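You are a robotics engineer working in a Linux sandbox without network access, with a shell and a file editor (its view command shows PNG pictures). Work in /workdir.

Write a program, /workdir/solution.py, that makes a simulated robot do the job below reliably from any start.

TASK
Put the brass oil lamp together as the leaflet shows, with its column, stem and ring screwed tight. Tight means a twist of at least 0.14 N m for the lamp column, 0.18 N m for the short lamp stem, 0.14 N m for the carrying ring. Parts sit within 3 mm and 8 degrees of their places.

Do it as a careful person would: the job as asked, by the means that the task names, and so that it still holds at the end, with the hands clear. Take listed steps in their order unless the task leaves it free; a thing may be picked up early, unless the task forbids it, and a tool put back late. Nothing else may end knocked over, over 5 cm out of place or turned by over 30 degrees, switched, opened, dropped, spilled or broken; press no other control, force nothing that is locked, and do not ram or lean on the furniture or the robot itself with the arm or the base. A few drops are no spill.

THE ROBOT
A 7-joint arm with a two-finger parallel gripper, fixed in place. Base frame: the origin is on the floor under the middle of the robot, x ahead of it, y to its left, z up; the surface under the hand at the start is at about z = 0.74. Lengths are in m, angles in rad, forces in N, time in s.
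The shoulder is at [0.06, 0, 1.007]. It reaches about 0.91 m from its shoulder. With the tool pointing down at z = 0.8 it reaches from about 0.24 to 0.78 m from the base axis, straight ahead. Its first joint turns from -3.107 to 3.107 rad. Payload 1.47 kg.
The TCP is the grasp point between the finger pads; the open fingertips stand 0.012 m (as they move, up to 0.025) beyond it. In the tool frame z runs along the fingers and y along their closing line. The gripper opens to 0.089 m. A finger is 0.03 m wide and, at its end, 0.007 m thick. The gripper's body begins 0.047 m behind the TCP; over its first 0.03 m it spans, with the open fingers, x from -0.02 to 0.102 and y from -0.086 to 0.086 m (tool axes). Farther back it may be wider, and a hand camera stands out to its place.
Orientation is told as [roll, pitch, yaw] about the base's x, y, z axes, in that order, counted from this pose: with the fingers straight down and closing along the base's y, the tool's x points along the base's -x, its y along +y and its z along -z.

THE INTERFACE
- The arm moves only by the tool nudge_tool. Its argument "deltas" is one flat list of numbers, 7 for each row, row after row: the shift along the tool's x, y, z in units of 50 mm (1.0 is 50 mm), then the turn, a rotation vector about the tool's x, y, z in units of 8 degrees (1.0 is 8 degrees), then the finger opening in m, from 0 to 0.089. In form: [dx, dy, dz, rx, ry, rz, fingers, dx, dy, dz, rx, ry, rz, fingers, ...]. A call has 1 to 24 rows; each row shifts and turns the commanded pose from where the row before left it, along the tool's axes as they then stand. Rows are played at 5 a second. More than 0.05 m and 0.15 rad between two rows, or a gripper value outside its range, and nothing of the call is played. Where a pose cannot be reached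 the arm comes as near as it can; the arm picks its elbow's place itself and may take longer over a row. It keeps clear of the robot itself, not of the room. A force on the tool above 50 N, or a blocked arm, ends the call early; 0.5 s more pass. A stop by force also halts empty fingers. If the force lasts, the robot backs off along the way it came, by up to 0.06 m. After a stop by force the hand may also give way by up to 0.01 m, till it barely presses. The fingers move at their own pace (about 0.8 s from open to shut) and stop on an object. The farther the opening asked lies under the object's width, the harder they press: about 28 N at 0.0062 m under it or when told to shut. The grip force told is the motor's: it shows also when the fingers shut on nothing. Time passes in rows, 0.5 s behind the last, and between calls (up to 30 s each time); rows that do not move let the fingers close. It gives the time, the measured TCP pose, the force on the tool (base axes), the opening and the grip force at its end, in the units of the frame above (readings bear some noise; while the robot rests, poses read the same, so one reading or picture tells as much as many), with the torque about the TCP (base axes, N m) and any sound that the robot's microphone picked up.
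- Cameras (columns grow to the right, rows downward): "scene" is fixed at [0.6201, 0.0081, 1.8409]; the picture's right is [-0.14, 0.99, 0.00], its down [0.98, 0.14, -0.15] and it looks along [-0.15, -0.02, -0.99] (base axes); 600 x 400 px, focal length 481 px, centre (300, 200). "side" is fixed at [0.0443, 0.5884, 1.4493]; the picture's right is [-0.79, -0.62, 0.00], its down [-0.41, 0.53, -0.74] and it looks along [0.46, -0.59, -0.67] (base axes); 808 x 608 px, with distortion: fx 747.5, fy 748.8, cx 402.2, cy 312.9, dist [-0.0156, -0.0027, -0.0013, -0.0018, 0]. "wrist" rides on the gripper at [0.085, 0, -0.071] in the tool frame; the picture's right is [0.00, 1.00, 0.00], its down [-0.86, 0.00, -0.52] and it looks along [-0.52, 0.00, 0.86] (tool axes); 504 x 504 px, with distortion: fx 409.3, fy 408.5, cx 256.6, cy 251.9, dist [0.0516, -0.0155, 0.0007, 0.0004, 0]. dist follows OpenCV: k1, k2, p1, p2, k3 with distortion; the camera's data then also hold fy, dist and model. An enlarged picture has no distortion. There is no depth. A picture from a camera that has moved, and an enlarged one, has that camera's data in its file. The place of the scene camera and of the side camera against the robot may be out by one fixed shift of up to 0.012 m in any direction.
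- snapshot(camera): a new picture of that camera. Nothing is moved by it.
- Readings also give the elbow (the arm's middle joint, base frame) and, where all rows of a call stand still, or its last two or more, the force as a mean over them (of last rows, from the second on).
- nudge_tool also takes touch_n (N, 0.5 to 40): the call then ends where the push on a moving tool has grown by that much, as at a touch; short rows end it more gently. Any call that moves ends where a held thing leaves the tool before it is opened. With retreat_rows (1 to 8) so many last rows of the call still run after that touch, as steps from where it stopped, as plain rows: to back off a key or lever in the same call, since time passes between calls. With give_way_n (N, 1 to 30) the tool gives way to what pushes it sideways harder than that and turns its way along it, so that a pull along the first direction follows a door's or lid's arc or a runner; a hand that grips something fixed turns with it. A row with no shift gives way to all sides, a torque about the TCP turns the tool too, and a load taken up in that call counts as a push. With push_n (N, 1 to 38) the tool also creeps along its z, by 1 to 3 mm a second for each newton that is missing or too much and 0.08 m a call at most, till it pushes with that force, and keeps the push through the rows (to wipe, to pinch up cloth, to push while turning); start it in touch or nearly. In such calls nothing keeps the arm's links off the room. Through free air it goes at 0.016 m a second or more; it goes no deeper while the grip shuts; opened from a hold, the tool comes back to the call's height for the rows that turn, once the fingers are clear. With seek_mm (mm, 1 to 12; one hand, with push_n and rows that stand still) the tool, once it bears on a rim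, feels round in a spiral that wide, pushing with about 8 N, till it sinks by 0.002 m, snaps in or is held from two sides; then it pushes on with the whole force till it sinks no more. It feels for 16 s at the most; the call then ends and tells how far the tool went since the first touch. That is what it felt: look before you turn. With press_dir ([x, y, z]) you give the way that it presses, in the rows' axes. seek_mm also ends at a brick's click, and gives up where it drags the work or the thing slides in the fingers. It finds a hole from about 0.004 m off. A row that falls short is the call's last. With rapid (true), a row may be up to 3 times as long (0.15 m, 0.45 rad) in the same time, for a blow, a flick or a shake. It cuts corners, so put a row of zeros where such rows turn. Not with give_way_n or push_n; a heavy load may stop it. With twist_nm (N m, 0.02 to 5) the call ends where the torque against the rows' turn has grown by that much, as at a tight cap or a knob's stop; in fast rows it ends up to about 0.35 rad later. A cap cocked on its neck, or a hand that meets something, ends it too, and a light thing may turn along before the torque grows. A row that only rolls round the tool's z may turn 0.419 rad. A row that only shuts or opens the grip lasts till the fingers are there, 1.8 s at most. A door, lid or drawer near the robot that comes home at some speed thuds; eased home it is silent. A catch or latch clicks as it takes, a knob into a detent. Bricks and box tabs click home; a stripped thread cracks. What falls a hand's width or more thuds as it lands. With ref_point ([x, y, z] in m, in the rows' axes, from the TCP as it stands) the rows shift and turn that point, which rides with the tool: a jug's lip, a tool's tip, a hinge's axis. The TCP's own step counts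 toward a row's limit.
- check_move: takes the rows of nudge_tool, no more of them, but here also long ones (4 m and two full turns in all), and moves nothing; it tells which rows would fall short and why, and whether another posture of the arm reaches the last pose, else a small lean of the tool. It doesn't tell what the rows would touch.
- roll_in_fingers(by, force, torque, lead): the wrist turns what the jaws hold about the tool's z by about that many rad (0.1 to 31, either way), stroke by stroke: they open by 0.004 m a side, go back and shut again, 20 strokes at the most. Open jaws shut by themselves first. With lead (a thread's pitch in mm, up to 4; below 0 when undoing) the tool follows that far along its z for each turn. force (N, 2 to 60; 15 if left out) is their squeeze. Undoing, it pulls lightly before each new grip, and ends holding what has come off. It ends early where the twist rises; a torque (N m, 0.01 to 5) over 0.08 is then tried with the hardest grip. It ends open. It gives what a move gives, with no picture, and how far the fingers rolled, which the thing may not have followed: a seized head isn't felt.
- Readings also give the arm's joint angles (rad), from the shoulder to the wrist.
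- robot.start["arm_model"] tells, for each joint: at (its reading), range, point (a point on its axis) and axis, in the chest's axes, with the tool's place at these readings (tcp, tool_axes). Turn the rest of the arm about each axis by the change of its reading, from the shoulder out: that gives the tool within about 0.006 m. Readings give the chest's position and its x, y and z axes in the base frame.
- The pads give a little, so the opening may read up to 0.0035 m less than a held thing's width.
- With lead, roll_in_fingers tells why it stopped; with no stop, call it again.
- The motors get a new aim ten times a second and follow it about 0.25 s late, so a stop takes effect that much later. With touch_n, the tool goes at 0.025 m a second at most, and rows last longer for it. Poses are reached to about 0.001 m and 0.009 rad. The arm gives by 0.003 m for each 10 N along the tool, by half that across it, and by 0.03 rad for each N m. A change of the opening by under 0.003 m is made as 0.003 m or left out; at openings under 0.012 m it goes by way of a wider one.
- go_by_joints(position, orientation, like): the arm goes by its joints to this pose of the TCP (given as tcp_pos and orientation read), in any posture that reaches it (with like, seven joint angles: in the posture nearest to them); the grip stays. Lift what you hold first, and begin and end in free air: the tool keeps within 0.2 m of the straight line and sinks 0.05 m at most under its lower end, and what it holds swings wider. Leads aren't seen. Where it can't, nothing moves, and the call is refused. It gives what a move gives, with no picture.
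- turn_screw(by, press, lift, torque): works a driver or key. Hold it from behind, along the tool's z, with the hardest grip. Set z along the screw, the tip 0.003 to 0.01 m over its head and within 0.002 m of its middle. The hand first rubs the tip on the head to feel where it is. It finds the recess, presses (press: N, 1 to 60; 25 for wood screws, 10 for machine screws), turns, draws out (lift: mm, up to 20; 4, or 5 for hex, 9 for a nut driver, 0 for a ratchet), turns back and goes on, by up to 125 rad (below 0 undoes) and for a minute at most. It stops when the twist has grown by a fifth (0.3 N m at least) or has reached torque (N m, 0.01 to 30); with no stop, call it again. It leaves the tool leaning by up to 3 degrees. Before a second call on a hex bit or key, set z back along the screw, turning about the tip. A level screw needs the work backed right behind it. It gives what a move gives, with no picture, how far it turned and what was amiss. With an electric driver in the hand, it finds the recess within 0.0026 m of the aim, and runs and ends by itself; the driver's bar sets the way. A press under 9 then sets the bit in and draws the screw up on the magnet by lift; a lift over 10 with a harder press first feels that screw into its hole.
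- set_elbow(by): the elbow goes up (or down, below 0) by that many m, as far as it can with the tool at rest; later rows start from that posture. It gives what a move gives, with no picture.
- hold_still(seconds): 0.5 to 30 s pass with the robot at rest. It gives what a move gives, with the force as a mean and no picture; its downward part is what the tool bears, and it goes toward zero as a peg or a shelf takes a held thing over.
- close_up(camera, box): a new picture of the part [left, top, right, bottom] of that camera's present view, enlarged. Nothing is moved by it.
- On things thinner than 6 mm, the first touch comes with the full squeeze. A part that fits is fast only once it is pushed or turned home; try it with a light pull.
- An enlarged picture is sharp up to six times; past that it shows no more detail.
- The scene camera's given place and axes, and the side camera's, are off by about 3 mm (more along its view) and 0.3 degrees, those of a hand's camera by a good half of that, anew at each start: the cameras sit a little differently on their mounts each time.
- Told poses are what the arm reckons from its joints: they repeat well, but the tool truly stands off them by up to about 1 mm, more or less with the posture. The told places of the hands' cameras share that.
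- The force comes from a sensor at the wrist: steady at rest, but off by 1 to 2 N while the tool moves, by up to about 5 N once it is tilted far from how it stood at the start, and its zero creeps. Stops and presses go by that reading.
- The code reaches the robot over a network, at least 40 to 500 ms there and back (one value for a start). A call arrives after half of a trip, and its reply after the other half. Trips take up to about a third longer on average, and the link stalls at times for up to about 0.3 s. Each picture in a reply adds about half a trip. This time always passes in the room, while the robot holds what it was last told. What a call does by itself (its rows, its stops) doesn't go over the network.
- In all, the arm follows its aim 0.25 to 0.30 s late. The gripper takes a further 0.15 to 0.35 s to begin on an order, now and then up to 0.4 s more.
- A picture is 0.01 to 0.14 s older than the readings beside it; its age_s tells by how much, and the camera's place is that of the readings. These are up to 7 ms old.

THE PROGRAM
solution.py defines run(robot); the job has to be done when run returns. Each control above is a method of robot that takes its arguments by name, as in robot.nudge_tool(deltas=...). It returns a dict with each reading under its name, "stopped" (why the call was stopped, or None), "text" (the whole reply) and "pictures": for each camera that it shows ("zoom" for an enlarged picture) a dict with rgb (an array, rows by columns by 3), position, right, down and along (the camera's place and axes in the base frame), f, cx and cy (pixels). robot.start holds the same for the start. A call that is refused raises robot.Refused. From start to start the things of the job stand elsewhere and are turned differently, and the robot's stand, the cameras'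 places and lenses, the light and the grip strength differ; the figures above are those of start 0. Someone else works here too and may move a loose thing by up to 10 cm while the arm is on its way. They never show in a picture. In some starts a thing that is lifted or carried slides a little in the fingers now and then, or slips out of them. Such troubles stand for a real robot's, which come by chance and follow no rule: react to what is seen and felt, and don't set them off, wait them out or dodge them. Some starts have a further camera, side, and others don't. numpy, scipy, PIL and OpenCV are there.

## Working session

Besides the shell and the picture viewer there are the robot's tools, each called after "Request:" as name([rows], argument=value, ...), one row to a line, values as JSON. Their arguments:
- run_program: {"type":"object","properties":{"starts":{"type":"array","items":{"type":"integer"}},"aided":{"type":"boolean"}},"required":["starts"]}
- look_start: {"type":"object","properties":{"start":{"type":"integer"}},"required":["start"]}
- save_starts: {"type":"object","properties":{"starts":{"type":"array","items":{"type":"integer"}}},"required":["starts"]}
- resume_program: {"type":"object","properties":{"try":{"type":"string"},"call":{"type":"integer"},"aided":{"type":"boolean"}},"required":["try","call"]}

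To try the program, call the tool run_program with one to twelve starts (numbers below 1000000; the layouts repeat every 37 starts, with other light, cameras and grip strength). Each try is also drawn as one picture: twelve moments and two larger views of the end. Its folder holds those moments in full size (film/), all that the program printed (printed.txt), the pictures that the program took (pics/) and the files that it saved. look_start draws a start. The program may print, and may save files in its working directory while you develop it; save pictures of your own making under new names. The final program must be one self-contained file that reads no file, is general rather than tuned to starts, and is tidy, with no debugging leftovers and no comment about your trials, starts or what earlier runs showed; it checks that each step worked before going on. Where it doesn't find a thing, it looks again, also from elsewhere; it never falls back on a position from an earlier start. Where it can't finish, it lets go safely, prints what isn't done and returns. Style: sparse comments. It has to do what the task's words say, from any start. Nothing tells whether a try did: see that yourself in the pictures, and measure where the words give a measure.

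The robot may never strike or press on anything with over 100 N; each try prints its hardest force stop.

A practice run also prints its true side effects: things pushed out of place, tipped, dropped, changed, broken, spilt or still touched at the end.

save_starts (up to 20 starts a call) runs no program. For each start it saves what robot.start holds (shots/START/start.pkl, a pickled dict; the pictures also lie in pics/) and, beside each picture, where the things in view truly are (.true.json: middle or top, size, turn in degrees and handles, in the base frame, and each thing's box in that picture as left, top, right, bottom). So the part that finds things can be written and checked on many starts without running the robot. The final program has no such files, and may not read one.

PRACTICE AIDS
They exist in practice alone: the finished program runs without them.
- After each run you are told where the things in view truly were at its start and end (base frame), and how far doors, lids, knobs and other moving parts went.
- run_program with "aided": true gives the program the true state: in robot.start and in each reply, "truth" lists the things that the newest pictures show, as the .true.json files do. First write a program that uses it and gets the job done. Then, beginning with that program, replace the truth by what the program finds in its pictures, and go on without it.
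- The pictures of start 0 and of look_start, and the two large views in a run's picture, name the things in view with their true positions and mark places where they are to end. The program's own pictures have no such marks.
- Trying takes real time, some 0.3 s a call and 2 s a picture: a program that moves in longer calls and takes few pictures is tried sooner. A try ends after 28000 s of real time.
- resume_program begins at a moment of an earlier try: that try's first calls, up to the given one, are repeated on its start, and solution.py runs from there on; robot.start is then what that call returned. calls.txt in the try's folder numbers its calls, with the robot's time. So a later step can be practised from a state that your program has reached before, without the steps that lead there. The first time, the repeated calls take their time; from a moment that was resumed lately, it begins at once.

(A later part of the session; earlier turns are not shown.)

```bash
cd /workdir; cat src/d_arm.py dev/tplan.py dev/dbg.py
```

```text
# ---------------------------------------------------------------- kinematics and clearance

class Chain:
    """The arm's kinematics, for many postures at once."""

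    def __init__(self, start):
        model, chest = start['arm_model'], np.array(start['chest position'])
        self.rest, self.pivots, self.axes = np.array(model['at']), chest + model['point'], unit(model['axis'])
        self.low, self.high = (np.array(model['range']) + [0.12, -0.12]).T
        self.tool = pose(Rotation.from_matrix(np.transpose(model['tool_axes'])).as_matrix(), chest + model['tcp'])
        self.cross = np.array([np.cross(np.eye(3), axis) for axis in self.axes])
        self.shoulder = self.pivots[0]

    def forward(self, Q):
        Q = np.atleast_2d(Q) - self.rest
        R, t = np.eye(3), np.zeros((len(Q), 3))
        axes, pivots = np.empty((2, len(Q), 7, 3))
        for i, K in enumerate(self.cross):
            axes[:, i], pivots[:, i] = R @ self.axes[i], R @ self.pivots[i] + t
            R = R @ (np.eye(3) + np.sin(Q[:, i, None, None]) * K + (1 - np.cos(Q[:, i, None, None])) * (K @ K))
            t = pivots[:, i] - R @ self.pivots[i]
        T = np.tile(np.eye(4), (len(Q), 1, 1))
        T[:, :3, :3], T[:, :3, 3] = R @ self.tool[:3, :3], R @ self.tool[:3, 3] + t
        return T, axes, pivots

    def solve(self, goals, Q, steps=30):
        """Postures near Q for these poses, and which of them get there."""
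        goals, Q = np.asarray(goals), np.array(Q, float)
        error, live = np.ones(len(Q)), np.arange(len(Q))
        for _ in range(steps):
            T, axes, pivots = self.forward(Q[live])
            miss = np.c_[goals[live, :3, 3] - T[:, :3, 3],
                         0.3 * rotvec(goals[live, :3, :3] @ T[:, :3, :3].transpose(0, 2, 1))]
            error[live] = np.linalg.norm(miss, axis=1)
            free = np.where((Q[live] <= self.low) | (Q[live] >= self.high), 0.2, 1.0)
            J = np.concatenate([np.cross(axes, T[:, None, :3, 3] - pivots), 0.3 * axes], 2) * free[..., None]
            d = (J @ np.linalg.solve(J.transpose(0, 2, 1) @ J + 4e-4 * np.eye(6), miss[..., None]))[..., 0] * free
            Q[live] = np.clip(Q[live] + d / np.maximum(1, abs(d).max(1, keepdims=True) / 0.45), self.low, self.high)
            live = live[error[live] > 0.3 * MM]
            if not len(live):
                break
        return Q, error < 1.0 * MM

    def strain(self, Q):
        stretched, folded = np.maximum(1.0 - Q[:, 3], 0), np.maximum(Q[:, 3] - 2.55, 0)
        limits = np.maximum(0.3 - np.minimum(Q - self.low, self.high - Q), 0).sum(1)
        return 0.7 * abs(Q[:, 2]) + 0.25 * abs(Q[:, 4]) + 4 * stretched + 3 * folded + 4 * limits

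    def near_enough(self, goals):
        out = goals[:, :3, 3] - 0.247 * goals[:, :3, 2] - self.shoulder
        along = (out * goals[:, :3, 2]).sum(1)
        return np.hypot(along, np.sqrt(np.maximum((out * out).sum(1) - along ** 2, 0)) - 0.076) < 0.645

    def postures(self, goals):
        """The easiest posture for each pose and its cost, which is infinite out of reach."""
        goals = np.asarray(goals)
        best, cost = np.zeros((len(goals), 7)), np.full(len(goals), np.inf)
        near = np.flatnonzero(self.near_enough(goals))
        if len(near):
            seeds = np.array([(0, 0.3, 0, 1.8, q5, q6, 0) for q5, q6 in ((0, 1.2), (1.3, 1.2), (-1.3, 1.2), (0, -0.6))])
            wanted, Q = np.repeat(goals[near], len(seeds), 0), np.tile(seeds, (len(near), 1))
            Q[:, 0] = heading((wanted[:, :3, 3] - 0.2 * wanted[:, :3, 2] - self.shoulder).T)
            gap = self.forward(Q)[0][:, :3, :3].transpose(0, 2, 1) @ wanted[:, :3, :3]
            Q[:, 6] = np.arctan2(gap[:, 1, 0] - gap[:, 0, 1], gap[:, 0, 0] + gap[:, 1, 1])
            Q, reached = self.solve(wanted, Q)
            costs = np.where(reached & (Q[:, 3] > 0.55), self.strain(Q), np.inf).reshape(len(near), -1)
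            best[near] = Q.reshape(len(near), -1, 7)[np.arange(len(near)), costs.argmin(1)]
            cost[near] = costs.min(1)
        return best, cost

    def links(self, Q):
        """Centres of balls, 0.06 m in radius, that cover the arm from the elbow to the wrist."""
        pivots = self.forward(Q)[2]
        share = np.linspace(0, 1, 7)[:, None]
        return np.concatenate([pivots[:, 2:3], pivots[:, 3:4] * (1 - share) + pivots[:, 4:5] * share], 1)


def post(x, y, radius, top):
    return np.array([(x + radius * np.cos(a), y + radius * np.sin(a), z)
                     for a in circle(16) for z in np.arange(TABLE, top, 0.025)])


STAND = np.r_[post(0.06, 0, 0.08, 1.09), post(-0.10, 0.17, 0.028, 1.5)]


class Obstacles:
    """The table, the robot's own stand, these things, and the wall behind the leaflet."""

    def __init__(self, things):
        self.points = np.vstack([STAND] + [thing.points for thing in things])
        self.tree = cKDTree(self.points)
        self.walls = [(t.T[:3, 0], max(0.88, t.T[:3, 0] @ t.T[:3, 3] + 0.17)) for t in things if t.kind == 'leaflet']

    def room_gap(self, points):
        return min([points[:, 2].min() - TABLE] + [far - (points @ back).max() for back, far in self.walls])

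    def hand_gap(self, T, boxes, limit=0.02):
        corners = box_corners(boxes).reshape(-1, 3)
        near = self.points[np.abs(self.points - apply(T, (0.02, 0, -0.13))).max(1) < 0.21]
        near = apply(inverse(T), near)
        near = near[((near > corners.min(0) - limit) & (near < corners.max(0) + limit)).all(1)]
        corners = apply(T, corners)
        corners[:32, 2] += 1.5 * MM  # the fingers may come that much nearer to the table
        return min(limit, self.room_gap(corners), box_distance(boxes, near))

    def gap(self, points, limit=0.02):
        return min(limit, self.room_gap(points), self.tree.query(points, distance_upper_bound=limit)[0].min())

    def arm_gap(self, links):
        return self.gap(links.reshape(-1, 3), 0.1) - 0.06


# ---------------------------------------------------------------- moving

OPEN = 0.089
ROOMY = 0.03


class Arm:
    def __init__(self, robot, things):
        self.robot, self.things = robot, things
        self.reply = robot.start
        self.chain = Chain(robot.start)
        self.opening = min(self.reply['grip_width'], OPEN)
        self.held, self.hold, self.held_width = None, None, 0.0
        self.mount = inverse(self.T) @ camera_pose(robot.start['pictures']['wrist'])
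        self.lens = np.eye(4)
        self.cameras = robot.start['pictures']

    @property
    def T(self):
        return pose(Rotation.from_euler('xyz', self.reply['orientation']).as_matrix(), self.reply['tcp_pos']) @ DOWN

    @property
    def q(self):
        return np.array(self.reply['joint angles'])

    @property
    def width(self):
        return self.reply['grip_width']

    def note(self, reply):
        self.reply = reply
        if reply['stopped']: trace('stopped:', reply['stopped'], reply['ft_force'], reply['wrist_torque'])  #DBG
        if self.held:
            self.held.T = self.T @ self.hold
            if self.width < self.held_width - 4 * MM or 'left the' in (reply['stopped'] or ''):
                kind = self.held.kind
                self.things.remove(self.held)
                self.held = None
                raise Setback(f'the {kind} slipped out of the fingers')
        return reply['stopped']

    def obstacles(self, *left_out):
        return Obstacles([t for t in self.things if t is not self.held and t not in left_out])

    def play(self, rows, **options):
        """Plays rows (shift in m, turn in rad); gives why they were stopped, if they were."""
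        rows = [[*np.divide(row[:3], 0.05), *np.divide(row[3:], 8 * DEG), self.opening] for row in rows]
        for part in np.array_split(np.array(rows), (len(rows) + 23) // 24):
            stopped = self.note(self.robot.nudge_tool(deltas=part.ravel().tolist(), **options))
            if stopped:
                return stopped
        return None

    def move(self, goal, step=0.02, rest=1, **options):
        start = self.T
        way, spin = goal[:3, 3] - start[:3, 3], rotvec(inverse(start) @ goal)
        n = int(max(np.linalg.norm(way) / step, np.linalg.norm(spin) / 0.1)) + 1
        rows = [np.r_[way @ (start @ turn(spin * i / n))[:3, :3], spin] / n for i in range(n)]
        return self.play(rows + [np.zeros(6)] * rest, **options)

    def slide(self, way, **options):
        return self.move(shift(way) @ self.T, **options)

    def fingers(self, opening):
        self.opening = float(np.clip(opening, 0, OPEN))
        self.play([np.zeros(6)] * 2)

    def gaps(self, Q, obstacles):
        """Yields the tool's place and the least clearance in each posture."""
        boxes = hand_boxes(self.width)
        load = apply(self.hold, self.held.shape.points[::3]) if self.held else None
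        for T, links in zip(self.chain.forward(Q)[0], self.chain.links(Q)):
            gap = min(obstacles.hand_gap(T, boxes, ROOMY), obstacles.arm_gap(links))
            yield T[:3, 3], gap if load is None else min(gap, obstacles.gap(apply(T, load), ROOMY))

    def stages(self, a, b):
        coarse = self.chain.forward(np.linspace(a, b, 12))[0] @ np.array([[0, 0, 0.06, 1], [0.11, 0, -0.08, 1]]).T
        return np.linspace(a, b, int(np.linalg.norm(np.diff(coarse, axis=0), axis=1).sum(0).max() / 0.015) + 2)

    def route(self, goal):
        obstacles, start = self.obstacles(), self.q
        ends = list(self.gaps([start, goal], obstacles))

        def free(a, b):
            return all(gap >= min([ROOMY] + [least - 2 * MM + 0.15 * np.linalg.norm(place - end) for end, least in ends])
                       for place, gap in self.gaps(self.stages(a, b), obstacles))

        raised = [0.12, 0.25, 0.45, 0.7]
        lift, middle = -np.eye(7)[1], (start + goal) / 2
        routes = [[]] + [via for h in raised for via in ([middle + h * lift], [start + h * lift, goal + h * lift])]
        first = np.eye(7)[0]
        routes += [[goal + first * (start - goal) + 0.2 * lift], [start + first * (goal - start) + 0.2 * lift]]
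        for i, noise in enumerate(np.random.default_rng(0).normal(0, 0.3, (60, 3, 7))):
            routes.append([start, middle, goal] + noise * [[0.3], [1], [0.3]] + 0.4 * lift if i % 2 else
                          [middle + 2 * noise[0]])
        for vias in routes:
            stops = [start] + [np.clip(q, self.chain.low, self.chain.high) for q in vias] + [goal]
            if all(free(a, b) for a, b in zip(stops, stops[1:])):
                return stops[1:]
        raise Setback('no free way for the arm')

    def swing(self, q, T=None):
        """Goes by the joints, in stretches so short that the tool keeps near a straight line."""
        path = self.chain.forward(np.linspace(self.q, q, 15))[0][:, :3, 3]
        bow = np.linalg.norm(path - np.linspace(path[0], path[-1], 15), axis=1).max()
        if bow > 0.15 or path[:, 2].min() < min(path[0, 2], path[-1, 2]) - 0.035:
            self.swing((self.q + q) / 2)
            return self.swing(q, T)
        T = self.chain.forward(q)[0][0] if T is None else T
        angles = Rotation.from_matrix((T @ DOWN)[:3, :3]).as_euler('xyz')
        try:
            reply = self.robot.go_by_joints(position=T[:3, 3].tolist(), orientation=angles.tolist(), like=q.tolist())
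        except self.robot.Refused as refusal:
            raise Setback(f'the arm refused a move: {refusal}')
        if self.note(reply):
            raise Setback(f'the arm was stopped on its way: {reply["stopped"]}')

    def travel(self, q, T=None):
        stops = self.route(q)
        for via in stops[:-1]:
            self.swing(via)
        self.swing(q, T)

    def reachable(self, goals, costs, batch=120):
        """Yields cost, index and posture of the poses that the arm reaches, the cheapest first."""
        goals, costs = np.asarray(goals), np.asarray(costs, float)
        order = [i for i in np.argsort(costs, kind='stable') if np.isfinite(costs[i])]
        order = np.array(order, int)[self.chain.near_enough(goals[order])]
        waiting = []
        for first in range(0, len(order), batch):
            chosen = order[first:first + batch]
            Q, strain = self.chain.postures(goals[chosen])
            total = costs[chosen] + strain + 0.08 * abs(Q - self.q).sum(1)
            waiting = sorted(waiting + [w for w in zip(total, chosen, Q) if np.isfinite(w[0])], key=lambda w: w[0])
            bound = costs[order[first + batch]] + 0.6 if first + batch < len(order) else np.inf
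            while waiting and waiting[0][0] <= bound:
                yield waiting.pop(0)

    def follows(self, q, goals):
        """Whether the arm gets to all these poses from about this posture."""
        Q, reached = self.chain.solve(goals, [q] * len(goals), 15)
        return reached.all() and Q[:, 3].min() > 0.5 and abs(Q - q).max() < 0.9

    def go_near(self, q, T):
        """Travels to a pose, in a posture like this one."""
        Q, reached = self.chain.solve([T], [q])
        if not reached[0]:
            raise Setback('a pose is out of reach')
        self.travel(Q[0], T)

    def go_to_one(self, goals, costs, margin=0.025, test=None):
        """Travels to the best of these poses that is free."""
        obstacles, tries = self.obstacles(), 0
        for _, i, q in self.reachable(goals, costs):
            if next(self.gaps([q], obstacles))[1] >= margin and (test is None or test(goals[i])):
                try:
                    self.travel(q, goals[i])
                    return i
                except Setback:
                    tries += 1
                    if tries > 4:
                        raise
        raise Setback('no free pose in reach')

    def shoot(self, camera, box):
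        shot = self.robot.close_up(camera=camera, box=[int(v) for v in box])['pictures']['zoom']
        return Picture(shot['rgb'], camera_pose(shot), shot['f'], shot['cx'], shot['cy'])

    def picture(self, point=None, radius=None):
        """A picture from the hand, enlarged to this radius round the point."""
        camera = self.cameras['wrist']
        size = min(camera['rgb'].shape[:2])
        corner, side = np.zeros(2), size
        if point is not None:
            v = apply(inverse(self.T @ self.mount), point)
            side = int(np.clip(2 * camera['f'] * radius / max(v[2], 0.05), size / 5, size))
            middle = [camera['cx'], camera['cy']] + camera['f'] * v[:2] / max(v[2], 0.05)
            corner = np.clip(middle - side / 2, 0, size - side).astype(int)
        pic = self.shoot('wrist', [*corner, *(corner + side)])
        pic.C = self.T @ self.lens @ inverse(self.T) @ pic.C
        pic.tool = self.T
        boxes = hand_boxes(self.width + 1.5 * MM * bool(self.held))
        pic.blank(box_corners(boxes[:8]), self.T, int(0.008 * pic.f) + 1)
        return pic

    def scene_pictures(self):
        """The scene camera's view in four enlarged parts, with the arm left blank."""
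        h, w = self.cameras['scene']['rgb'].shape[:2]
        pics = [self.shoot('scene', np.r_[corner, corner + 1] * [w, h, w, h] / 2) for corner in BOX_CORNERS[:4, 1:]]
        for pic in pics:
            blank_arm(pic, self.chain, self.q, self.T)
        return pics

    def look(self, point, distance, sight=-Z, **options):
        """Brings the hand's camera to look at a point, as nearly along this direction as it can."""
        goals, costs = [], []
        directions = [-Z] + [np.sin(a) * level(b) - np.cos(a) * Z for a in np.array([15, 30, 45, 60]) * DEG
                             for b in circle(12)]
        for direction, roll, nearer in itertools.product(directions, circle(12), (1.0, 0.8)):
            eye = frame(direction, level(roll), point - direction * distance * nearer)
            goals.append(eye @ inverse(self.mount))
            costs.append(2.5 * np.arccos(np.clip(direction @ sight, -1, 1)) + 3 * (1 - nearer))
        self.go_to_one(goals, costs, **options)


def blank_arm(pic, chain, q, T):
    pivots = chain.forward(q)[2][0]
    joints = [pivots[0] - 0.27 * Z, pivots[0], pivots[2], pivots[3], pivots[4], apply(T, -0.25 * Z)]
    ball = unit([v for v in itertools.product((-1, 0, 1), repeat=3) if any(v)])
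    pic.blank([np.r_[a + r * ball, b + r * ball] for a, b, r in zip(joints, joints[1:], (0.08, 0.1, 0.1, 0.11, 0.08))])
    pic.blank(box_corners(hand_boxes(OPEN) + [-0.012, 0.012]), T)


def camera_pose(shot):
    return frame(shot['along'], np.asarray(shot['right']), shot['position'])


from tfit import *
import tfit
class Rob:
    def __init__(s,st): s.start=st
def job_for(s):
    out,F,cal,foot=fitted(s)
    j=Job(Rob(pickle.load(open(f'/workdir/shots/{s}/start.pkl','rb'))));j.things+=F
    f=j.all('foot')[0];f.fitted=True;f.T=shift([*f.T[:2,3],TABLE]);return j
if __name__=='__main__':
  for s in map(int,sys.argv[1:]):
    j=job_for(s);print('start',s)
    for kind in STEPS:
        t=min(j.all(kind),key=lambda t:np.linalg.norm(t.centre-j.arm.chain.shoulder))
        if not t.upright and t.points[:,2].min()<TABLE: t.T=on_table(kind,t.T)
        for rep in range(2):
            t0=time.time();w=plan(j.arm,t,j.seats(kind));direct=w is not None
            w=w or plan(j.arm,t,j.spots(t))
            if not w: print('  ',kind,'NONE',round(time.time()-t0,1));t.T=j.seats(kind)[0].T;break
            g,seat=w;A=t.T@g.G;B=seat.T@g.G
            print('  ',kind.ljust(12),'direct' if direct else 'RELOC ','r %.2f'%np.hypot(*t.centre[:2]),'lean %2.0f -> %2.0f'%(lean(A)/DEG,lean(B)/DEG),'roll %2.0f'%(np.arcsin(abs(A[2,1]))/DEG),'cam %+.1f'%B[2,0],np.round(np.array(g.pad)*1000,1),g.width,round(g.opening-g.width,3),np.round(g.q,1),np.round(seat.q,1),round(time.time()-t0,1))
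            t.T=seat.T
            if direct: break
        t.fitted=True
        if kind in SCREWED: t.T=shift(-THREAD*Z)@t.T
import os, pickle, time
np.set_printoptions(precision=3, suppress=True, linewidth=200)
_J = {'n': 0, 'job': None}
def _fmt(x):
    if isinstance(x, (float, np.floating)): return '%.4g' % x
    if isinstance(x, (list, tuple)) and x and all(isinstance(v, (float, np.floating)) for v in x): return str(np.array(x))
    return str(x)
def trace(*a, pic=None, things=(), job=None):
    if job is not None:
        _J['job'] = job; return
    j = _J['job']
    if j is None: return
    tag = ''
    if pic is not None:
        _J['n'] += 1; tag = '#%d' % _J['n']
        os.makedirs('dbg', exist_ok=True)
        im = (255 * (pic.rgb[:, :, ::-1] / 255.) ** 0.8).astype(np.uint8)
        im[pic.seen == 0] = im[pic.seen == 0] // 2 + np.array([50, 0, 0], np.uint8)
        for t in things:
            c = edge_clues(pic, t, list(things) + [o for o in j.things if o.kind != t.kind or np.linalg.norm(o.centre - t.centre) > 0.02], 1.5 * MM)
            if c:
                for u, r in zip(pic.project(c[0]), c[2]):
                    cv2.circle(im, (int(u[0] * 8), int(u[1] * 8)), 6, (255, 0, 255) if r else (255, 255, 0), -1, cv2.LINE_AA, 3)
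        cv2.imwrite('dbg/%03d_%s.jpg' % (_J['n'], '_'.join(str(x).replace(' ', '') for x in a[:2] if isinstance(x, str))), im)
        if pic.tool is not None:
            pickle.dump(dict(jpg=cv2.imencode('.png', pic.rgb)[1], C=pic.C, f=pic.f, middle=pic.middle, seen=np.packbits(pic.seen), tool=pic.tool,
                             shown=[(t.kind, t.T) for t in things], all=[(t.kind, t.T, t.fitted) for t in j.things]), open('dbg/%03d.pkl' % _J['n'], 'wb'))
    print('%6.1f c%d' % (j.arm.reply['time_s'], _J.get('calls', 0)), ' '.join(_fmt(x) for x in a), tag, flush=True)
class _Counted:
    def __init__(s, r): s.__dict__['r'] = r
    def __getattr__(s, n):
        v = getattr(s.r, n)
        if n in ('start', 'Refused'): return v
        def call(**k):
            out = v(**k); _J['calls'] = _J.get('calls', 0) + 1; return out
        return call
_mount = Job.mount
def _saving(self, kind):
    a = self.arm
    pickle.dump(dict(things=[(t.kind, t.T, t.fitted) for t in self.things], lens=a.lens, start=a.robot.start if 'arm_model' in a.robot.start else _J['start'], reply=a.reply, opening=a.opening,
                     rest={k: v for k, v in self.__dict__.items() if k not in ('things', 'arm')}, calls=_J['calls']), open('state_%d.pkl' % _J['calls'], 'wb'))
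    trace('=====', kind)
    return _mount(self, kind)
Job.mount = _saving
_run = run
def run(robot):
    robot = _Counted(robot)
    if 'arm_model' in robot.start: return _run(robot)
    S = pickle.load(open(open('/workdir/dev/resume.txt').read().strip(), 'rb'))
    _J['start'], _J['calls'] = S['start'], S['calls']
    robot.__dict__['start'] = S['start']
    job = Job(robot); trace(job=job)
    job.__dict__.update(S['rest']); job.arm.reply, job.arm.lens, job.arm.opening = S['reply'], S['lens'], S['opening']
    for k, T, f in S['things']:
        job.things.append(Thing(k, T)); job.things[-1].fitted = f
    for kind in STEPS[max(0, len(job.lamp) - 1):]:
        job.mount(kind)
```

```bash
cd /workdir; cat src/f_job.py
```

```text
# ---------------------------------------------------------------- the job

PITCH = 1.25 * MM
THREAD = 3 * PITCH
# For each screwed part: the twist asked for, and the width and the fingertips' height at which it is turned.
SCREWED = {'column': (0.14, 32, 56.5), 'stem': (0.18, 27, 19), 'ring': (0.14, 8, 33)}
# For each part on the lamp's axis: its height above the table, and how far it slides over the part below.
STACK = {'column': (32, 12), 'font': (92, 65.5), 'lid': (126, 31.5), 'stem': (146, 11.5), 'ring': (196, 12)}
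STEPS = ['column', 'font', 'lid', 'stem', 'ring'] + ['wick holder'] * 4 + ['shade'] * 2
FLAT = [0.01, 0.01, 0.0006, 0.003, 0.003]


class Job:
    def __init__(self, robot):
        self.things = []
        self.arm = Arm(robot, self.things)
        self.scene_error = np.zeros(3)
        self.stale = True

    def all(self, kind, fitted=False):
        return [t for t in self.things if t.kind == kind and t.fitted == fitted]

    def part(self, kind):
        return self.all(kind, True)[0]

    @property
    def lamp(self):
        return [t for t in self.things if t.fitted]

    def missing(self):
        kinds = [t.kind for t in self.things]
        return [kind for kind, n in INVENTORY.items() for _ in range(n - kinds.count(kind))]

    # ------------------------------------------------------------ knowing where things are

    def measure(self, pics, thing, reach=5 * MM):
        """Fits a loose thing to the pictures, within the ways that it can rest."""
        round_part = thing.kind not in PERIOD and thing.kind not in ('ring', 'shade')
        if thing.upright:
            slack, axes = FLAT + [1e-4 if round_part else 0.15], np.eye(3)
        else:
            slack = [0.01, 0.01, 0.005, 1e-4 if round_part else 0.2, 0.2, 0.2]
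            axes = frame(Z, thing.T[:3, 2], Z)[:3, :3]
        score = fit(pics, [thing], slack, self.things, reach, axes)
        if not thing.upright and thing.points[:, 2].min() < TABLE:
            thing.T = on_table(thing.kind, thing.T)
        return score

    def detect(self, view, kinds, known):
        found = find(view, [kind for kind in kinds if SHAPES[kind].colour in ('paper', 'wood')], known)
        for block in [t for t in known + found if t.kind == 'shade block']:
            for T in shades_in(block):
                shades = [t for t in known + found if t.kind == 'shade']
                taken = any(np.linalg.norm(t.T[:3, 3] - T[:3, 3]) < 0.03 for t in shades)
                if not taken and len(shades) < 2 and 'shade' in kinds and self.holds_shade(view, T):
                    found.append(Thing('shade', T))
        left = list(kinds)
        for thing in found:
            left.remove(thing.kind)
        return found + find(view, [kind for kind in left if 'brass' in SHAPES[kind].colour], known + found)

    def holds_shade(self, view, T):
        return all(np.linalg.norm(T[:3, 3] - place) > 0.03 for place in self.emptied)

    emptied = ()

    def survey(self):
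        """Finds the loose things anew with the scene camera, the arm being swung aside."""
        arm, pics = self.arm, []
        if not self.things:
            pics = arm.scene_pictures()
            arm.slide(max(0, 1.08 - arm.T[2, 3]) * Z, step=0.04)
        for side in sorted((-1.45, 1.45), key=lambda a: abs(a - arm.q[0])):
            out = level(side)
            goals = [frame(-Z, out, arm.chain.shoulder * [1, 1, 0] + r * out + 1.08 * Z) for r in (0.46, 0.52, 0.4)]
            try:
                arm.go_to_one(goals, [0, 1, 2])
            except Setback:
                continue
            pics += arm.scene_pictures()
        pics = pics or arm.scene_pictures()
        for pic in pics:
            pic.C = shift(-self.scene_error) @ pic.C
        view = plan_view(pics)
        before = [t for t in self.things if not t.fitted and view.shows(apply(t.T, t.shape.corners)).mean() > 0.7]
        self.things[:] = [t for t in self.things if t not in before]
        for new in self.detect(view, self.missing(), list(self.things)):
            same = [t for t in before if t.kind == new.kind
                    and abs(apply(t.T, t.shape.corners).mean(0) - new.points.mean(0)).max() < 0.02
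                    and np.linalg.norm(t.centre - new.centre) < 0.006 and t.T[:3, 2] @ new.T[:3, 2] > 0.9]
            self.things.append(same[0] if same and same[0].kind not in PERIOD else new)
        self.stale = False
        trace('survey; missing', self.missing(), pic=view, things=self.things)  #DBG

    def refresh(self, pic):
        """Brings the loose things that a picture from the hand shows up to date."""
        doubtful = {}
        for thing in [t for t in self.things if not t.fitted and t is not self.arm.held]:
            share = pic.shows(thing.points).mean()
            if share > 0.1:
                before = thing.T
                score = self.measure([pic], thing, 7 * MM)
                if not score > 0.6:
                    thing.T = before
                    if share > 0.7 and np.isfinite(score) and thing.kind != 'leaflet':
                        doubtful[thing] = score
        kinds = [t.kind for t in doubtful] + [kind for kind in self.missing() if kind != 'leaflet']
        if not kinds:
            return
        self.things[:] = [t for t in self.things if t not in doubtful]
        for new in self.detect(plan_view([pic]), kinds, list(self.things)):
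            doubtful[new] = np.nan_to_num(self.measure([pic], new, 7 * MM)) - 0.05
        trace('doubtful', [(t.kind, round(s, 2), t.centre) for t, s in doubtful.items()], pic=pic, things=self.things + list(doubtful))  #DBG
        for thing in sorted(doubtful, key=doubtful.get, reverse=True):
            twin = any(t.kind == thing.kind and np.linalg.norm(t.centre - thing.centre) < 0.014 for t in self.things)
            if thing.kind in self.missing() and doubtful[thing] > 0.3 and not twin:
                self.things.append(thing)
        lost = [t.kind for t in doubtful if t.kind in self.missing()]
        self.stale = self.stale or bool(lost)

    def search(self, kind):
        """Goes over the table with the hand's camera till a loose thing of this kind is found."""
        places = [r * level(a * DEG) for r, angles in ((0.4, (-60, -20, 20, 60)), (0.7, (75, 50, 25, 0, -25, -50)))
                  for a in angles]
        for tilt, place in itertools.product((0, 0.6), places):
            try:
                self.arm.look(place + TABLE * Z, 0.45, unit(tilt * np.cross(Z, unit(place)) - Z))
            except Setback:
                continue
            self.refresh(self.arm.picture())
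            if self.all(kind):
                return
        raise Setback(f'no {kind} is to be found')

    def in_sight(self, thing):
        """A test for tool poses: whether the hand's camera sees most of the thing from there."""
        points = thing.points[::len(thing.shape.points) // 30 + 1]

        def test(T):
            eye = (T @ self.arm.mount)[:3, 3]
            hidden = [t.shape.hides(apply(inverse(t.T), points), apply(inverse(t.T), eye))
                      for t in self.things if t is not thing and t.points[:, 2].max() > TABLE + 0.03]
            return not hidden or np.any(hidden, axis=0).mean() < 0.3
        return test

    def locate(self, kind):
        """Looks at the nearest loose thing of this kind from above; gives it with the picture."""
        arm = self.arm
        for _ in range(4):
            if self.stale or not self.all(kind):
                self.survey()
            if not self.all(kind):
                self.search(kind)
            thing = min(self.all(kind), key=lambda t: np.linalg.norm(t.centre - arm.chain.shoulder))
            sight = -Z if kind != 'shade' else unit(0.5 * np.sign(thing.T[:3, 1] @ thing.centre) * thing.T[:3, 1] - Z)
            arm.look(thing.centre, 0.28, sight, test=self.in_sight(thing))
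            self.refresh(arm.picture())
            near = [t for t in self.all(kind) if np.linalg.norm(t.centre - thing.centre) < 0.06]
            if near and not self.stale:
                thing = min(near, key=lambda t: np.linalg.norm(t.centre - thing.centre))
                pic = arm.picture(thing.centre, thing.shape.radius + 0.012)
                score = self.measure([pic], thing)
                trace('locate', kind, score, thing.centre, lean(thing.T @ DOWN) / DEG, pic=pic, things=[thing])  #DBG
                if score > 0.55:
                    return thing, pic
                self.things.remove(thing)
        raise Setback(f'the {kind} cannot be made out')

    def over_axis(self, point, height):
        """Brings the tool over a point, as upright as the arm's reach allows."""
        out = unit((point - self.arm.chain.shoulder) * [1, 1, 0])
        leans = np.arange(0, 41, 5) * DEG
        self.arm.go_to_one([frame(np.sin(a) * out - np.cos(a) * Z, out, point) @ shift(-height * Z) for a in leans],
                           10 * leans, margin=0.015)

    def roll_to(self, angle):
        arm = self.arm
        q = np.r_[arm.q[:6], angle]
        arm.travel(q, arm.T @ turn((angle - arm.q[6]) * Z))

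    def set_up(self):
        """Finds the foot, and from views all round it, how the hand's camera truly sits."""
        arm = self.arm
        arm.fingers(OPEN)
        self.survey()
        seen = [t.T[:3, 3] for t in self.all('foot')]
        foot, pic = self.locate_first_foot()
        pics = [pic]
        for height, rolls in ((0.16, (2.0, -2.0)), (0.07, (-2.0, 0, 2.0))):
            self.over_axis(foot.T[:3, 3] + 0.03 * Z, height)
            for roll in rolls:
                try:
                    self.roll_to(roll)
                except Setback:
                    continue
                pics.append(arm.picture(foot.centre, 0.085))
        scores = [fit([p], [Thing('foot', foot.T)], FLAT + [1e-4], reach=4 * MM) for p in pics]
        if len(pics) < 4 or not min(scores) > 0.5:
            raise Setback('the foot was not seen from all round')
        told = pics[-1].C
        score = fit(pics, [foot], [0.005, 0.005, 0.0003, 1e-3, 1e-3, 1e-4], lens=[0.002] * 3 + [0.004] * 3)
        arm.lens = inverse(arm.T) @ pics[-1].C @ inverse(told) @ arm.T @ arm.lens
        foot.T, foot.fitted = shift([*foot.T[:2, 3], TABLE]), True
        trace('lens', score, scores, arm.lens[:3, 3] * 1000, rotvec(arm.lens) / DEG, foot.T[:3, 3], self.scene_error)  #DBG

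    def locate_first_foot(self):
        arm = self.arm
        if self.all('foot'):
            foot = self.all('foot')[0]
            arm.look(foot.centre, 0.3)
            near = Thing('foot', foot.T)
            if fit([arm.picture()], [near], [0.02, 0.02, 0.0003, 1e-3, 1e-3, 1e-4], reach=0.022) > 0.7:
                error = (foot.T[:3, 3] - near.T[:3, 3]) * [1, 1, 0]
                self.scene_error += error
                for thing in self.things:
                    thing.T = shift(-error) @ thing.T
        return self.locate('foot')

    # ------------------------------------------------------------ taking and putting down

    def pick(self, thing, grasp, pic):
        arm = self.arm
        arm.fingers(grasp.opening)
        arm.go_near(grasp.q, thing.T @ grasp.G @ shift(-BACK_OFF * Z))
        before = thing.centre
        close = arm.picture(thing.centre, thing.shape.radius + 0.012)
        self.measure([pic, close], thing, 3 * MM)
        score = support([close], [thing], self.things)
        trace('pick', thing.kind, score, (thing.centre - before) * 1000, 'lean', lean(arm.T) / DEG, grasp.pad, grasp.width, arm.q, pic=close, things=[thing])  #DBG
        if score < 0.5 or np.linalg.norm(thing.centre - before) > 6 * MM:
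            raise Setback(f'the {thing.kind} is not where it was')
        goal = thing.T @ grasp.G
        lowest = apply(goal, box_corners(grasp.shut[:2]))[..., 2].min()
        goal = shift(max(0, TABLE + 1.0 * MM - lowest) * Z) @ goal
        arm.move(goal @ shift(-0.035 * Z), rest=0)
        if arm.move(goal, step=0.004, touch_n=7) and np.linalg.norm(arm.T[:3, 3] - goal[:3, 3]) > 2.5 * MM:
            self.let_go(grasp)
            raise Setback(f'the hand met something on its way to the {thing.kind}')
        arm.fingers(0)
        trace('shut', arm.width, arm.reply['grip_force'], arm.reply['ft_force'], (arm.T[:3, 3] - goal[:3, 3]) * 1000)  #DBG
        if not -4.5 * MM < arm.width - grasp.width < 2.5 * MM:
            self.let_go(grasp)
            raise Setback(f'the fingers missed the {thing.kind}')
        arm.hold = inverse(arm.T) @ thing.T
        arm.hold[1, 3] = inverse(grasp.G)[1, 3]
        arm.held, arm.held_width = thing, arm.width
        if thing.kind == 'shade':
            self.emptied += (thing.T[:3, 3],)
        arm.slide(0.04 * Z, step=0.01)
        self.check_hold(grasp)

    def check_hold(self, grasp, pic=None):
        """Measures how the thing lies in the fingers."""
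        arm, thing = self.arm, self.arm.held
        pic = pic or arm.picture(thing.centre, thing.shape.radius + 0.012)
        axes, others = arm.T[:3, :3], [t for t in self.things if t is not thing]
        firm = Thing(thing.kind, thing.T)
        best = fit([pic], [firm], [0.6 * MM, 0.3 * MM, 0.6 * MM, 0.006, 0.015, 0.006], others, 2 * MM, axes), firm
        pivot = apply(arm.T, (grasp.pad[0], 0, fingertip(grasp.width) - grasp.pad[1]))
        guesses = [(0, 0)] + ([] if best[0] > 0.8 else
                              [(a, d) for a in (-40, -25, -12, 0, 12, 25, 40) for d in (0, 0.007) if a or d])
        for angle, drop in guesses:
            slid = Thing(thing.kind, shift(-drop * Z) @ about(pivot, turn(angle * DEG * axes[:, 1])) @ thing.T)
            score = fit([pic], [slid], [4 * MM, 0.5 * MM, 4 * MM, 0.02, 0.15, 0.02], others, 5 * MM, axes)
            if score - 0.05 > np.nan_to_num(best[0]):
                best = score - 0.04, slid
        change = inverse(arm.T) @ best[1].T @ inverse(arm.hold)
        trace('hold', thing.kind, best[0], best[1] is firm, (best[1].centre - thing.centre) @ axes * 1000, rotvec(change) / DEG, arm.width, pic=pic, things=[best[1]])  #DBG
        if best[0] < 0.4:
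            raise Setback(f'the {thing.kind} is not seen in the fingers')
        arm.hold = inverse(arm.T) @ best[1].T
        thing.T, grasp.G = best[1].T, inverse(arm.hold)

    def let_go(self, grasp):
        arm = self.arm
        arm.held = None
        arm.fingers(grasp.opening)
        arm.move(arm.T @ shift(-BACK_OFF * Z), step=0.012)

    def spots(self, thing):
        """Free places on the table, within easy reach, where the thing could rest."""
        obstacles = self.arm.obstacles(thing)
        others = [t.centre[:2] for t in self.things if t is not thing]
        hull = ConvexHull(others).equations
        places = np.array([self.arm.chain.shoulder * [1, 1, 0] + r * level(a * DEG) + (TABLE + 0.01) * Z
                           for r in np.arange(0.3, 0.66, 0.03) for a in range(-75, 76, 4)])
        room = obstacles.tree.query(places)[0] - thing.shape.radius
        outside = (places[:, :2] @ hull[:, :2].T + hull[:, 2]).max(1)
        prices = 25 * np.maximum(0.06 - room, 0) + 30 * np.maximum(outside + 0.02, 0)
        prices += np.linalg.norm(places - thing.centre, axis=1) + 100 * ((room < 0.012) | (outside > 0.01))
        rest, seats, chosen = self.resting(thing), [], []
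        for i in np.argsort(prices):
            if prices[i] < 100 and len(chosen) < 5 and all(np.linalg.norm(places[i] - p) > 0.06 for p in chosen):
                chosen.append(places[i])
                for angle in circle(12):
                    T = on_table(thing.kind, shift(places[i]) @ turn(angle * Z) @ rest)
                    seats.append(Seat(T, 0.0, 2 * MM, prices[i] + 1.0 * (1 + T[:3, 2] @ unit(places[i] * [1, 1, 0]))))
        return seats

    def resting(self, thing):
        """The thing's nearest way of resting on a bare table, round the origin."""
        axis = thing.T[:3, 2]
        tilt = 0 if thing.kind not in LYING or (thing.upright and thing.kind not in ('ring', 'shade')) else LYING[thing.kind]
        wanted = np.sin(tilt * DEG) * level(heading(axis)) + np.cos(tilt * DEG) * Z
        return swung(axis, wanted) @ shift(-thing.centre) @ thing.T

    def put_down(self, grasp, seat=None):
        """Sets the held thing down on the table."""
        arm, thing = self.arm, self.arm.held
        if seat is None:
            seat = best_placing(arm, thing, [(0, grasp)], self.spots(thing), arm.obstacles())[2]
        if seat is None:
            raise Setback(f'there is no place to put the {thing.kind} down')
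        arm.go_near(seat.q, seat.above(STANDOFF) @ grasp.G)
        arm.move(seat.above(6 * MM) @ grasp.G, step=0.012)
        arm.slide(-9 * MM * Z, step=1.5 * MM, touch_n=4)
        thing.T = on_table(thing.kind, thing.T)
        self.let_go(grasp)

    # ------------------------------------------------------------ fitting parts

    def seats(self, kind):
        foot = self.part('foot').T
        if kind in STACK:
            height, entry = np.multiply(STACK[kind], MM)
            free = THREAD * (kind in SCREWED)
            seats = [Seat(foot @ shift((height + free) * Z) @ turn(a * Z), entry - free) for a in circle(24)]
            if kind == 'font':
                across = heading(foot[:3, 3] - self.arm.chain.shoulder) + np.pi / 2
                for seat in seats:
                    seat.price = abs(wrap(heading(seat.T[:3, 0]) - across, np.pi))
            if kind == 'ring':
                along = heading(self.part('font').T[:3, 0])
                seats = [Seat(pose(turn((along + a) * Z)[:3, :3], seats[0].T[:3, 3]), entry - free,
                              price=min(3, 5 * abs(wrap(a, np.pi)))) for a in circle(24)]
            return seats
        font = self.part('font').T
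        if kind == 'wick holder':
            seats = [Seat(font @ cup @ shift(24 * MM * Z) @ turn(a * Z), 12 * MM, 2 * MM) for cup in CUPS for a in circle(18)]
        else:
            seats = [Seat(font @ slot @ shift(18 * MM * Z) @ turn(a * Z), 18 * MM) for slot in SLOTS for a in circle(2)]
        return [seat for seat in seats
                if all(np.linalg.norm(t.T[:2, 3] - seat.T[:2, 3]) > 0.02 for t in self.all(kind, True))]

    def sight_target(self, kind, pics, seat):
        """Measures the lamp afresh, in the arm's present posture, and moves the seat with it."""
        on_axis = kind in STACK
        parts = [t for t in self.lamp if t.kind in ('foot', 'column', 'lid', 'stem')] if on_axis else [self.part('font')]
        before = [t.T for t in parts]
        slack = [2 * MM, 2 * MM, 0.4 * MM] + ([1e-4] * 3 if on_axis else [0.004, 0.004, 0.03])
        score = fit(pics, parts, slack, self.things, 3 * MM)
        motion = parts[0].T @ inverse(before[0])
        trace('target', score, (apply(motion, seat.T[:3, 3]) - seat.T[:3, 3]) * 1000, rotvec(motion) / DEG, pic=pics[-1], things=parts + [self.arm.held])  #DBG
        if not score > 0.35:
            for part, T in zip(parts, before):
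                part.T = T
            if np.isfinite(score):
                raise Setback('the lamp is not where it was')
        else:
            seat.T = motion @ seat.T

    def aim(self, grasp, seat):
        """Brings the held part over its seat, measuring both on the way; gives the seat it settles on."""
        arm, thing = self.arm, self.arm.held
        for _ in range(3):
            arm.go_near(seat.q, seat.above(seat.entry + STANDOFF) @ grasp.G)
            planned = grasp.G
            self.check_hold(grasp)
            if np.linalg.norm(rotvec(inverse(planned) @ grasp.G)) > 3 * DEG or \
                    np.linalg.norm(planned[:3, 3] - grasp.G[:3, 3]) > 2 * MM:
                seat = best_placing(arm, thing, [(0, grasp)], self.seats(thing.kind), arm.obstacles())[2]
                if seat is None:
                    raise Setback(f'the {thing.kind} has shifted too far in the fingers')
                continue
            mouth = seat.above(seat.entry)[:3, 3]
            pics = [arm.picture(mouth, 0.075)]
            arm.move(seat.above(seat.entry + HOVER) @ grasp.G, step=0.012)
            pics.append(arm.picture(mouth, 0.06))
            self.check_hold(grasp)
            self.sight_target(thing.kind, pics, seat)
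            return seat
        raise Setback(f'the {thing.kind} keeps shifting in the fingers')

    def height_over(self, seat):
        return self.arm.held.T[2, 3] - seat.T[2, 3]

    def sink(self, seat, by):
        """Lowers the held part till it bears on something, by so much at most."""
        self.arm.slide(-by * Z, step=1.2 * MM if by < 0.02 else 2.5 * MM, touch_n=4, rest=0)
        trace('sink', by, self.height_over(seat) * 1000, self.arm.reply['ft_force'], self.arm.reply['wrist_torque'])  #DBG
        return self.height_over(seat)

    def insert(self, grasp, seat):
        arm, thing = self.arm, self.arm.held
        entered = seat.entry - min(5 * MM, seat.entry / 2)
        arm.move(seat.above(seat.entry + 2.5 * MM) @ grasp.G, step=0.005)
        arm.move(seat.above(seat.entry + 2.5 * MM) @ grasp.G)
        height = self.sink(seat, min(seat.entry + 4.5 * MM, 0.015))
        if height > entered:
            arm.play([np.zeros(6)] * 2, push_n=8, seek_mm=3, press_dir=(-Z @ arm.T[:3, :3]).tolist())
            height = self.height_over(seat)
            trace('seek', height * 1000, (thing.T[:3, 3] - seat.T[:3, 3]) * 1000, arm.reply['text'][:300])  #DBG
        for _ in range(3):
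            if entered >= height > seat.fall + 1.5 * MM:
                height = self.sink(seat, height + 2 * MM)
        return height <= seat.fall + 2.5 * MM

    def place(self, grasp, seat):
        arm, thing = self.arm, self.arm.held
        for _ in range(3):
            seat = self.aim(grasp, seat)
            if self.insert(grasp, seat):
                thing.T = pose(seat.T[:3, :3], seat.T[:3, 3])
                thing.fitted = True
                self.let_go(grasp)
                return
            arm.slide((seat.entry + HOVER - self.height_over(seat)) * Z, step=0.005)
        raise Setback(f'the {thing.kind} does not go in')

    # ------------------------------------------------------------ screwing

    def twist(self, angle, rate, torque):
        n = int(abs(angle) / rate) + 1
        start = self.arm.T
        stopped = self.arm.play([np.array([0, 0, PITCH / (2 * np.pi), 0, 0, 1]) * angle / n] * n, twist_nm=torque)
        turned = wrap(rotvec(inverse(start) @ self.arm.T)[2] - angle / 2) + angle / 2
        trace('twist', angle, turned, self.arm.reply['wrist_torque'], self.arm.reply['ft_force'], self.arm.T[:3, 3], self.arm.width, self.arm.q[6])  #DBG
        return turned, bool(stopped) and 'torque' in stopped

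    def screw(self, thing):
        """Turns a part home from above, stroke by stroke, and tightens it."""
        arm = self.arm
        asked, width, tips = SCREWED[thing.kind]
        width, flat = width * MM, thing.kind == 'ring'
        clear = 0.058 if flat else width + 0.012
        place = thing.T[:3, 3] + (tips * MM + fingertip(width)) * Z
        out = heading(place - arm.chain.shoulder)
        yaw = out + 2.7
        if flat:
            yaw -= (yaw - heading(thing.T[:3, 0])) % np.pi
        grip = frame(-Z, level(yaw), place)
        arm.fingers(clear)
        rise = 0.045 if thing.kind != 'column' else 0.07
        arm.go_to_one([shift(rise * Z) @ grip], [0], margin=0.004)
        arm.move(shift(0.008 * Z) @ grip, step=0.015)
        if arm.move(grip, step=0.002, touch_n=5) and arm.T[2, 3] > place[2] + 2.5 * MM:
            arm.slide(rise * Z)
            raise Setback(f'the {thing.kind} stands too high to be screwed')
        total, snug = 0.0, False
        try:
            while total < 9 * np.pi:
                arm.fingers(0)
                if not -4.5 * MM < arm.width - width < 3 * MM:
                    raise Setback(f'the fingers missed the {thing.kind}')
                room = 2.8 - arm.q[6]
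                turned, stopped = self.twist(min(room, 1.0), 0.025, 1.6 * asked) if snug else self.twist(room, 0.35, 0.1)
                total += turned
                thing.T = about(place, turn(-turned * Z)) @ shift(-turned * PITCH / (2 * np.pi) * Z) @ thing.T
                arm.fingers(clear)
                if snug and stopped:
                    return total
                snug = stopped
                back = arm.q[6] + 2.8 if not snug else max(arm.q[6] - 1.5, 0)
                if flat:
                    back = np.pi * (arm.q[6] > 0.35)
                if back:
                    n = int(back / 0.41) + 1
                    arm.play([np.array([0, 0, 0, 0, 0, -back / n])] * n)
                arm.move(frame(-Z, arm.T[:3, 0], [*place[:2], arm.T[2, 3]]))
            raise Setback(f'the {thing.kind} does not get tight')
        finally:
            arm.fingers(clear)
            arm.slide(rise * Z)

    def confirm(self, thing):
        """Looks from the side whether a part sits in its place."""
        arm = self.arm
        out = unit((thing.centre - arm.chain.shoulder) * [1, 1, 0])
        arm.look(thing.centre, 0.22, unit(out - 0.8 * Z), test=self.in_sight(thing))
        pic = arm.picture(thing.centre, thing.shape.radius + 0.02)
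        seen = Thing(thing.kind, thing.T)
        others = [t for t in self.things if t is not thing]
        spin = 0.15 if thing.kind in ('font', 'ring', 'shade') else 1e-4
        score = fit([pic], [seen], [0.5 * MM, 0.5 * MM, 4 * MM, 0.01, 0.01, spin], others)
        trace('confirm', thing.kind, score, (seen.T[:3, 3] - thing.T[:3, 3]) * 1000, rotvec(seen.T @ inverse(thing.T)) / DEG, pic=pic, things=[seen])  #DBG

    def mount(self, kind):
        arm, tried = self.arm, []
        for attempt in range(8):
            grasp = None
            try:
                thing, pic = self.locate(kind)
                way = plan(arm, thing, self.seats(kind), tried)
                direct = way is not None
                way = way or plan(arm, thing, self.spots(thing), tried)
                if way is None:
                    raise Setback(f'the {kind} cannot be taken where it lies')
                grasp, seat = way
                tried.append(thing.T @ grasp.G)
                self.pick(thing, grasp, pic)
                if not direct:
                    self.put_down(grasp, seat)
                    continue
                self.place(grasp, seat)
                if kind in SCREWED:
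                    trace('screwed', self.screw(thing), thing.T[2, 3])  #DBG
                self.confirm(thing)
                return
            except Setback as setback:
                trace('SETBACK', setback)  #DBG
                reason = setback
                if arm.held:
                    self.put_down(grasp)
        raise Setback(f'the {kind} could not be fitted')


def swung(a, b):
    """The least turn that takes direction a to b."""
    axis = np.cross(a, b)
    return turn(unit(axis) * np.arctan2(np.linalg.norm(axis), a @ b))


def run(robot):
    job = Job(robot)
    trace(job=job)  #DBG
    job.set_up()
    for kind in STEPS:
        job.mount(kind)
```

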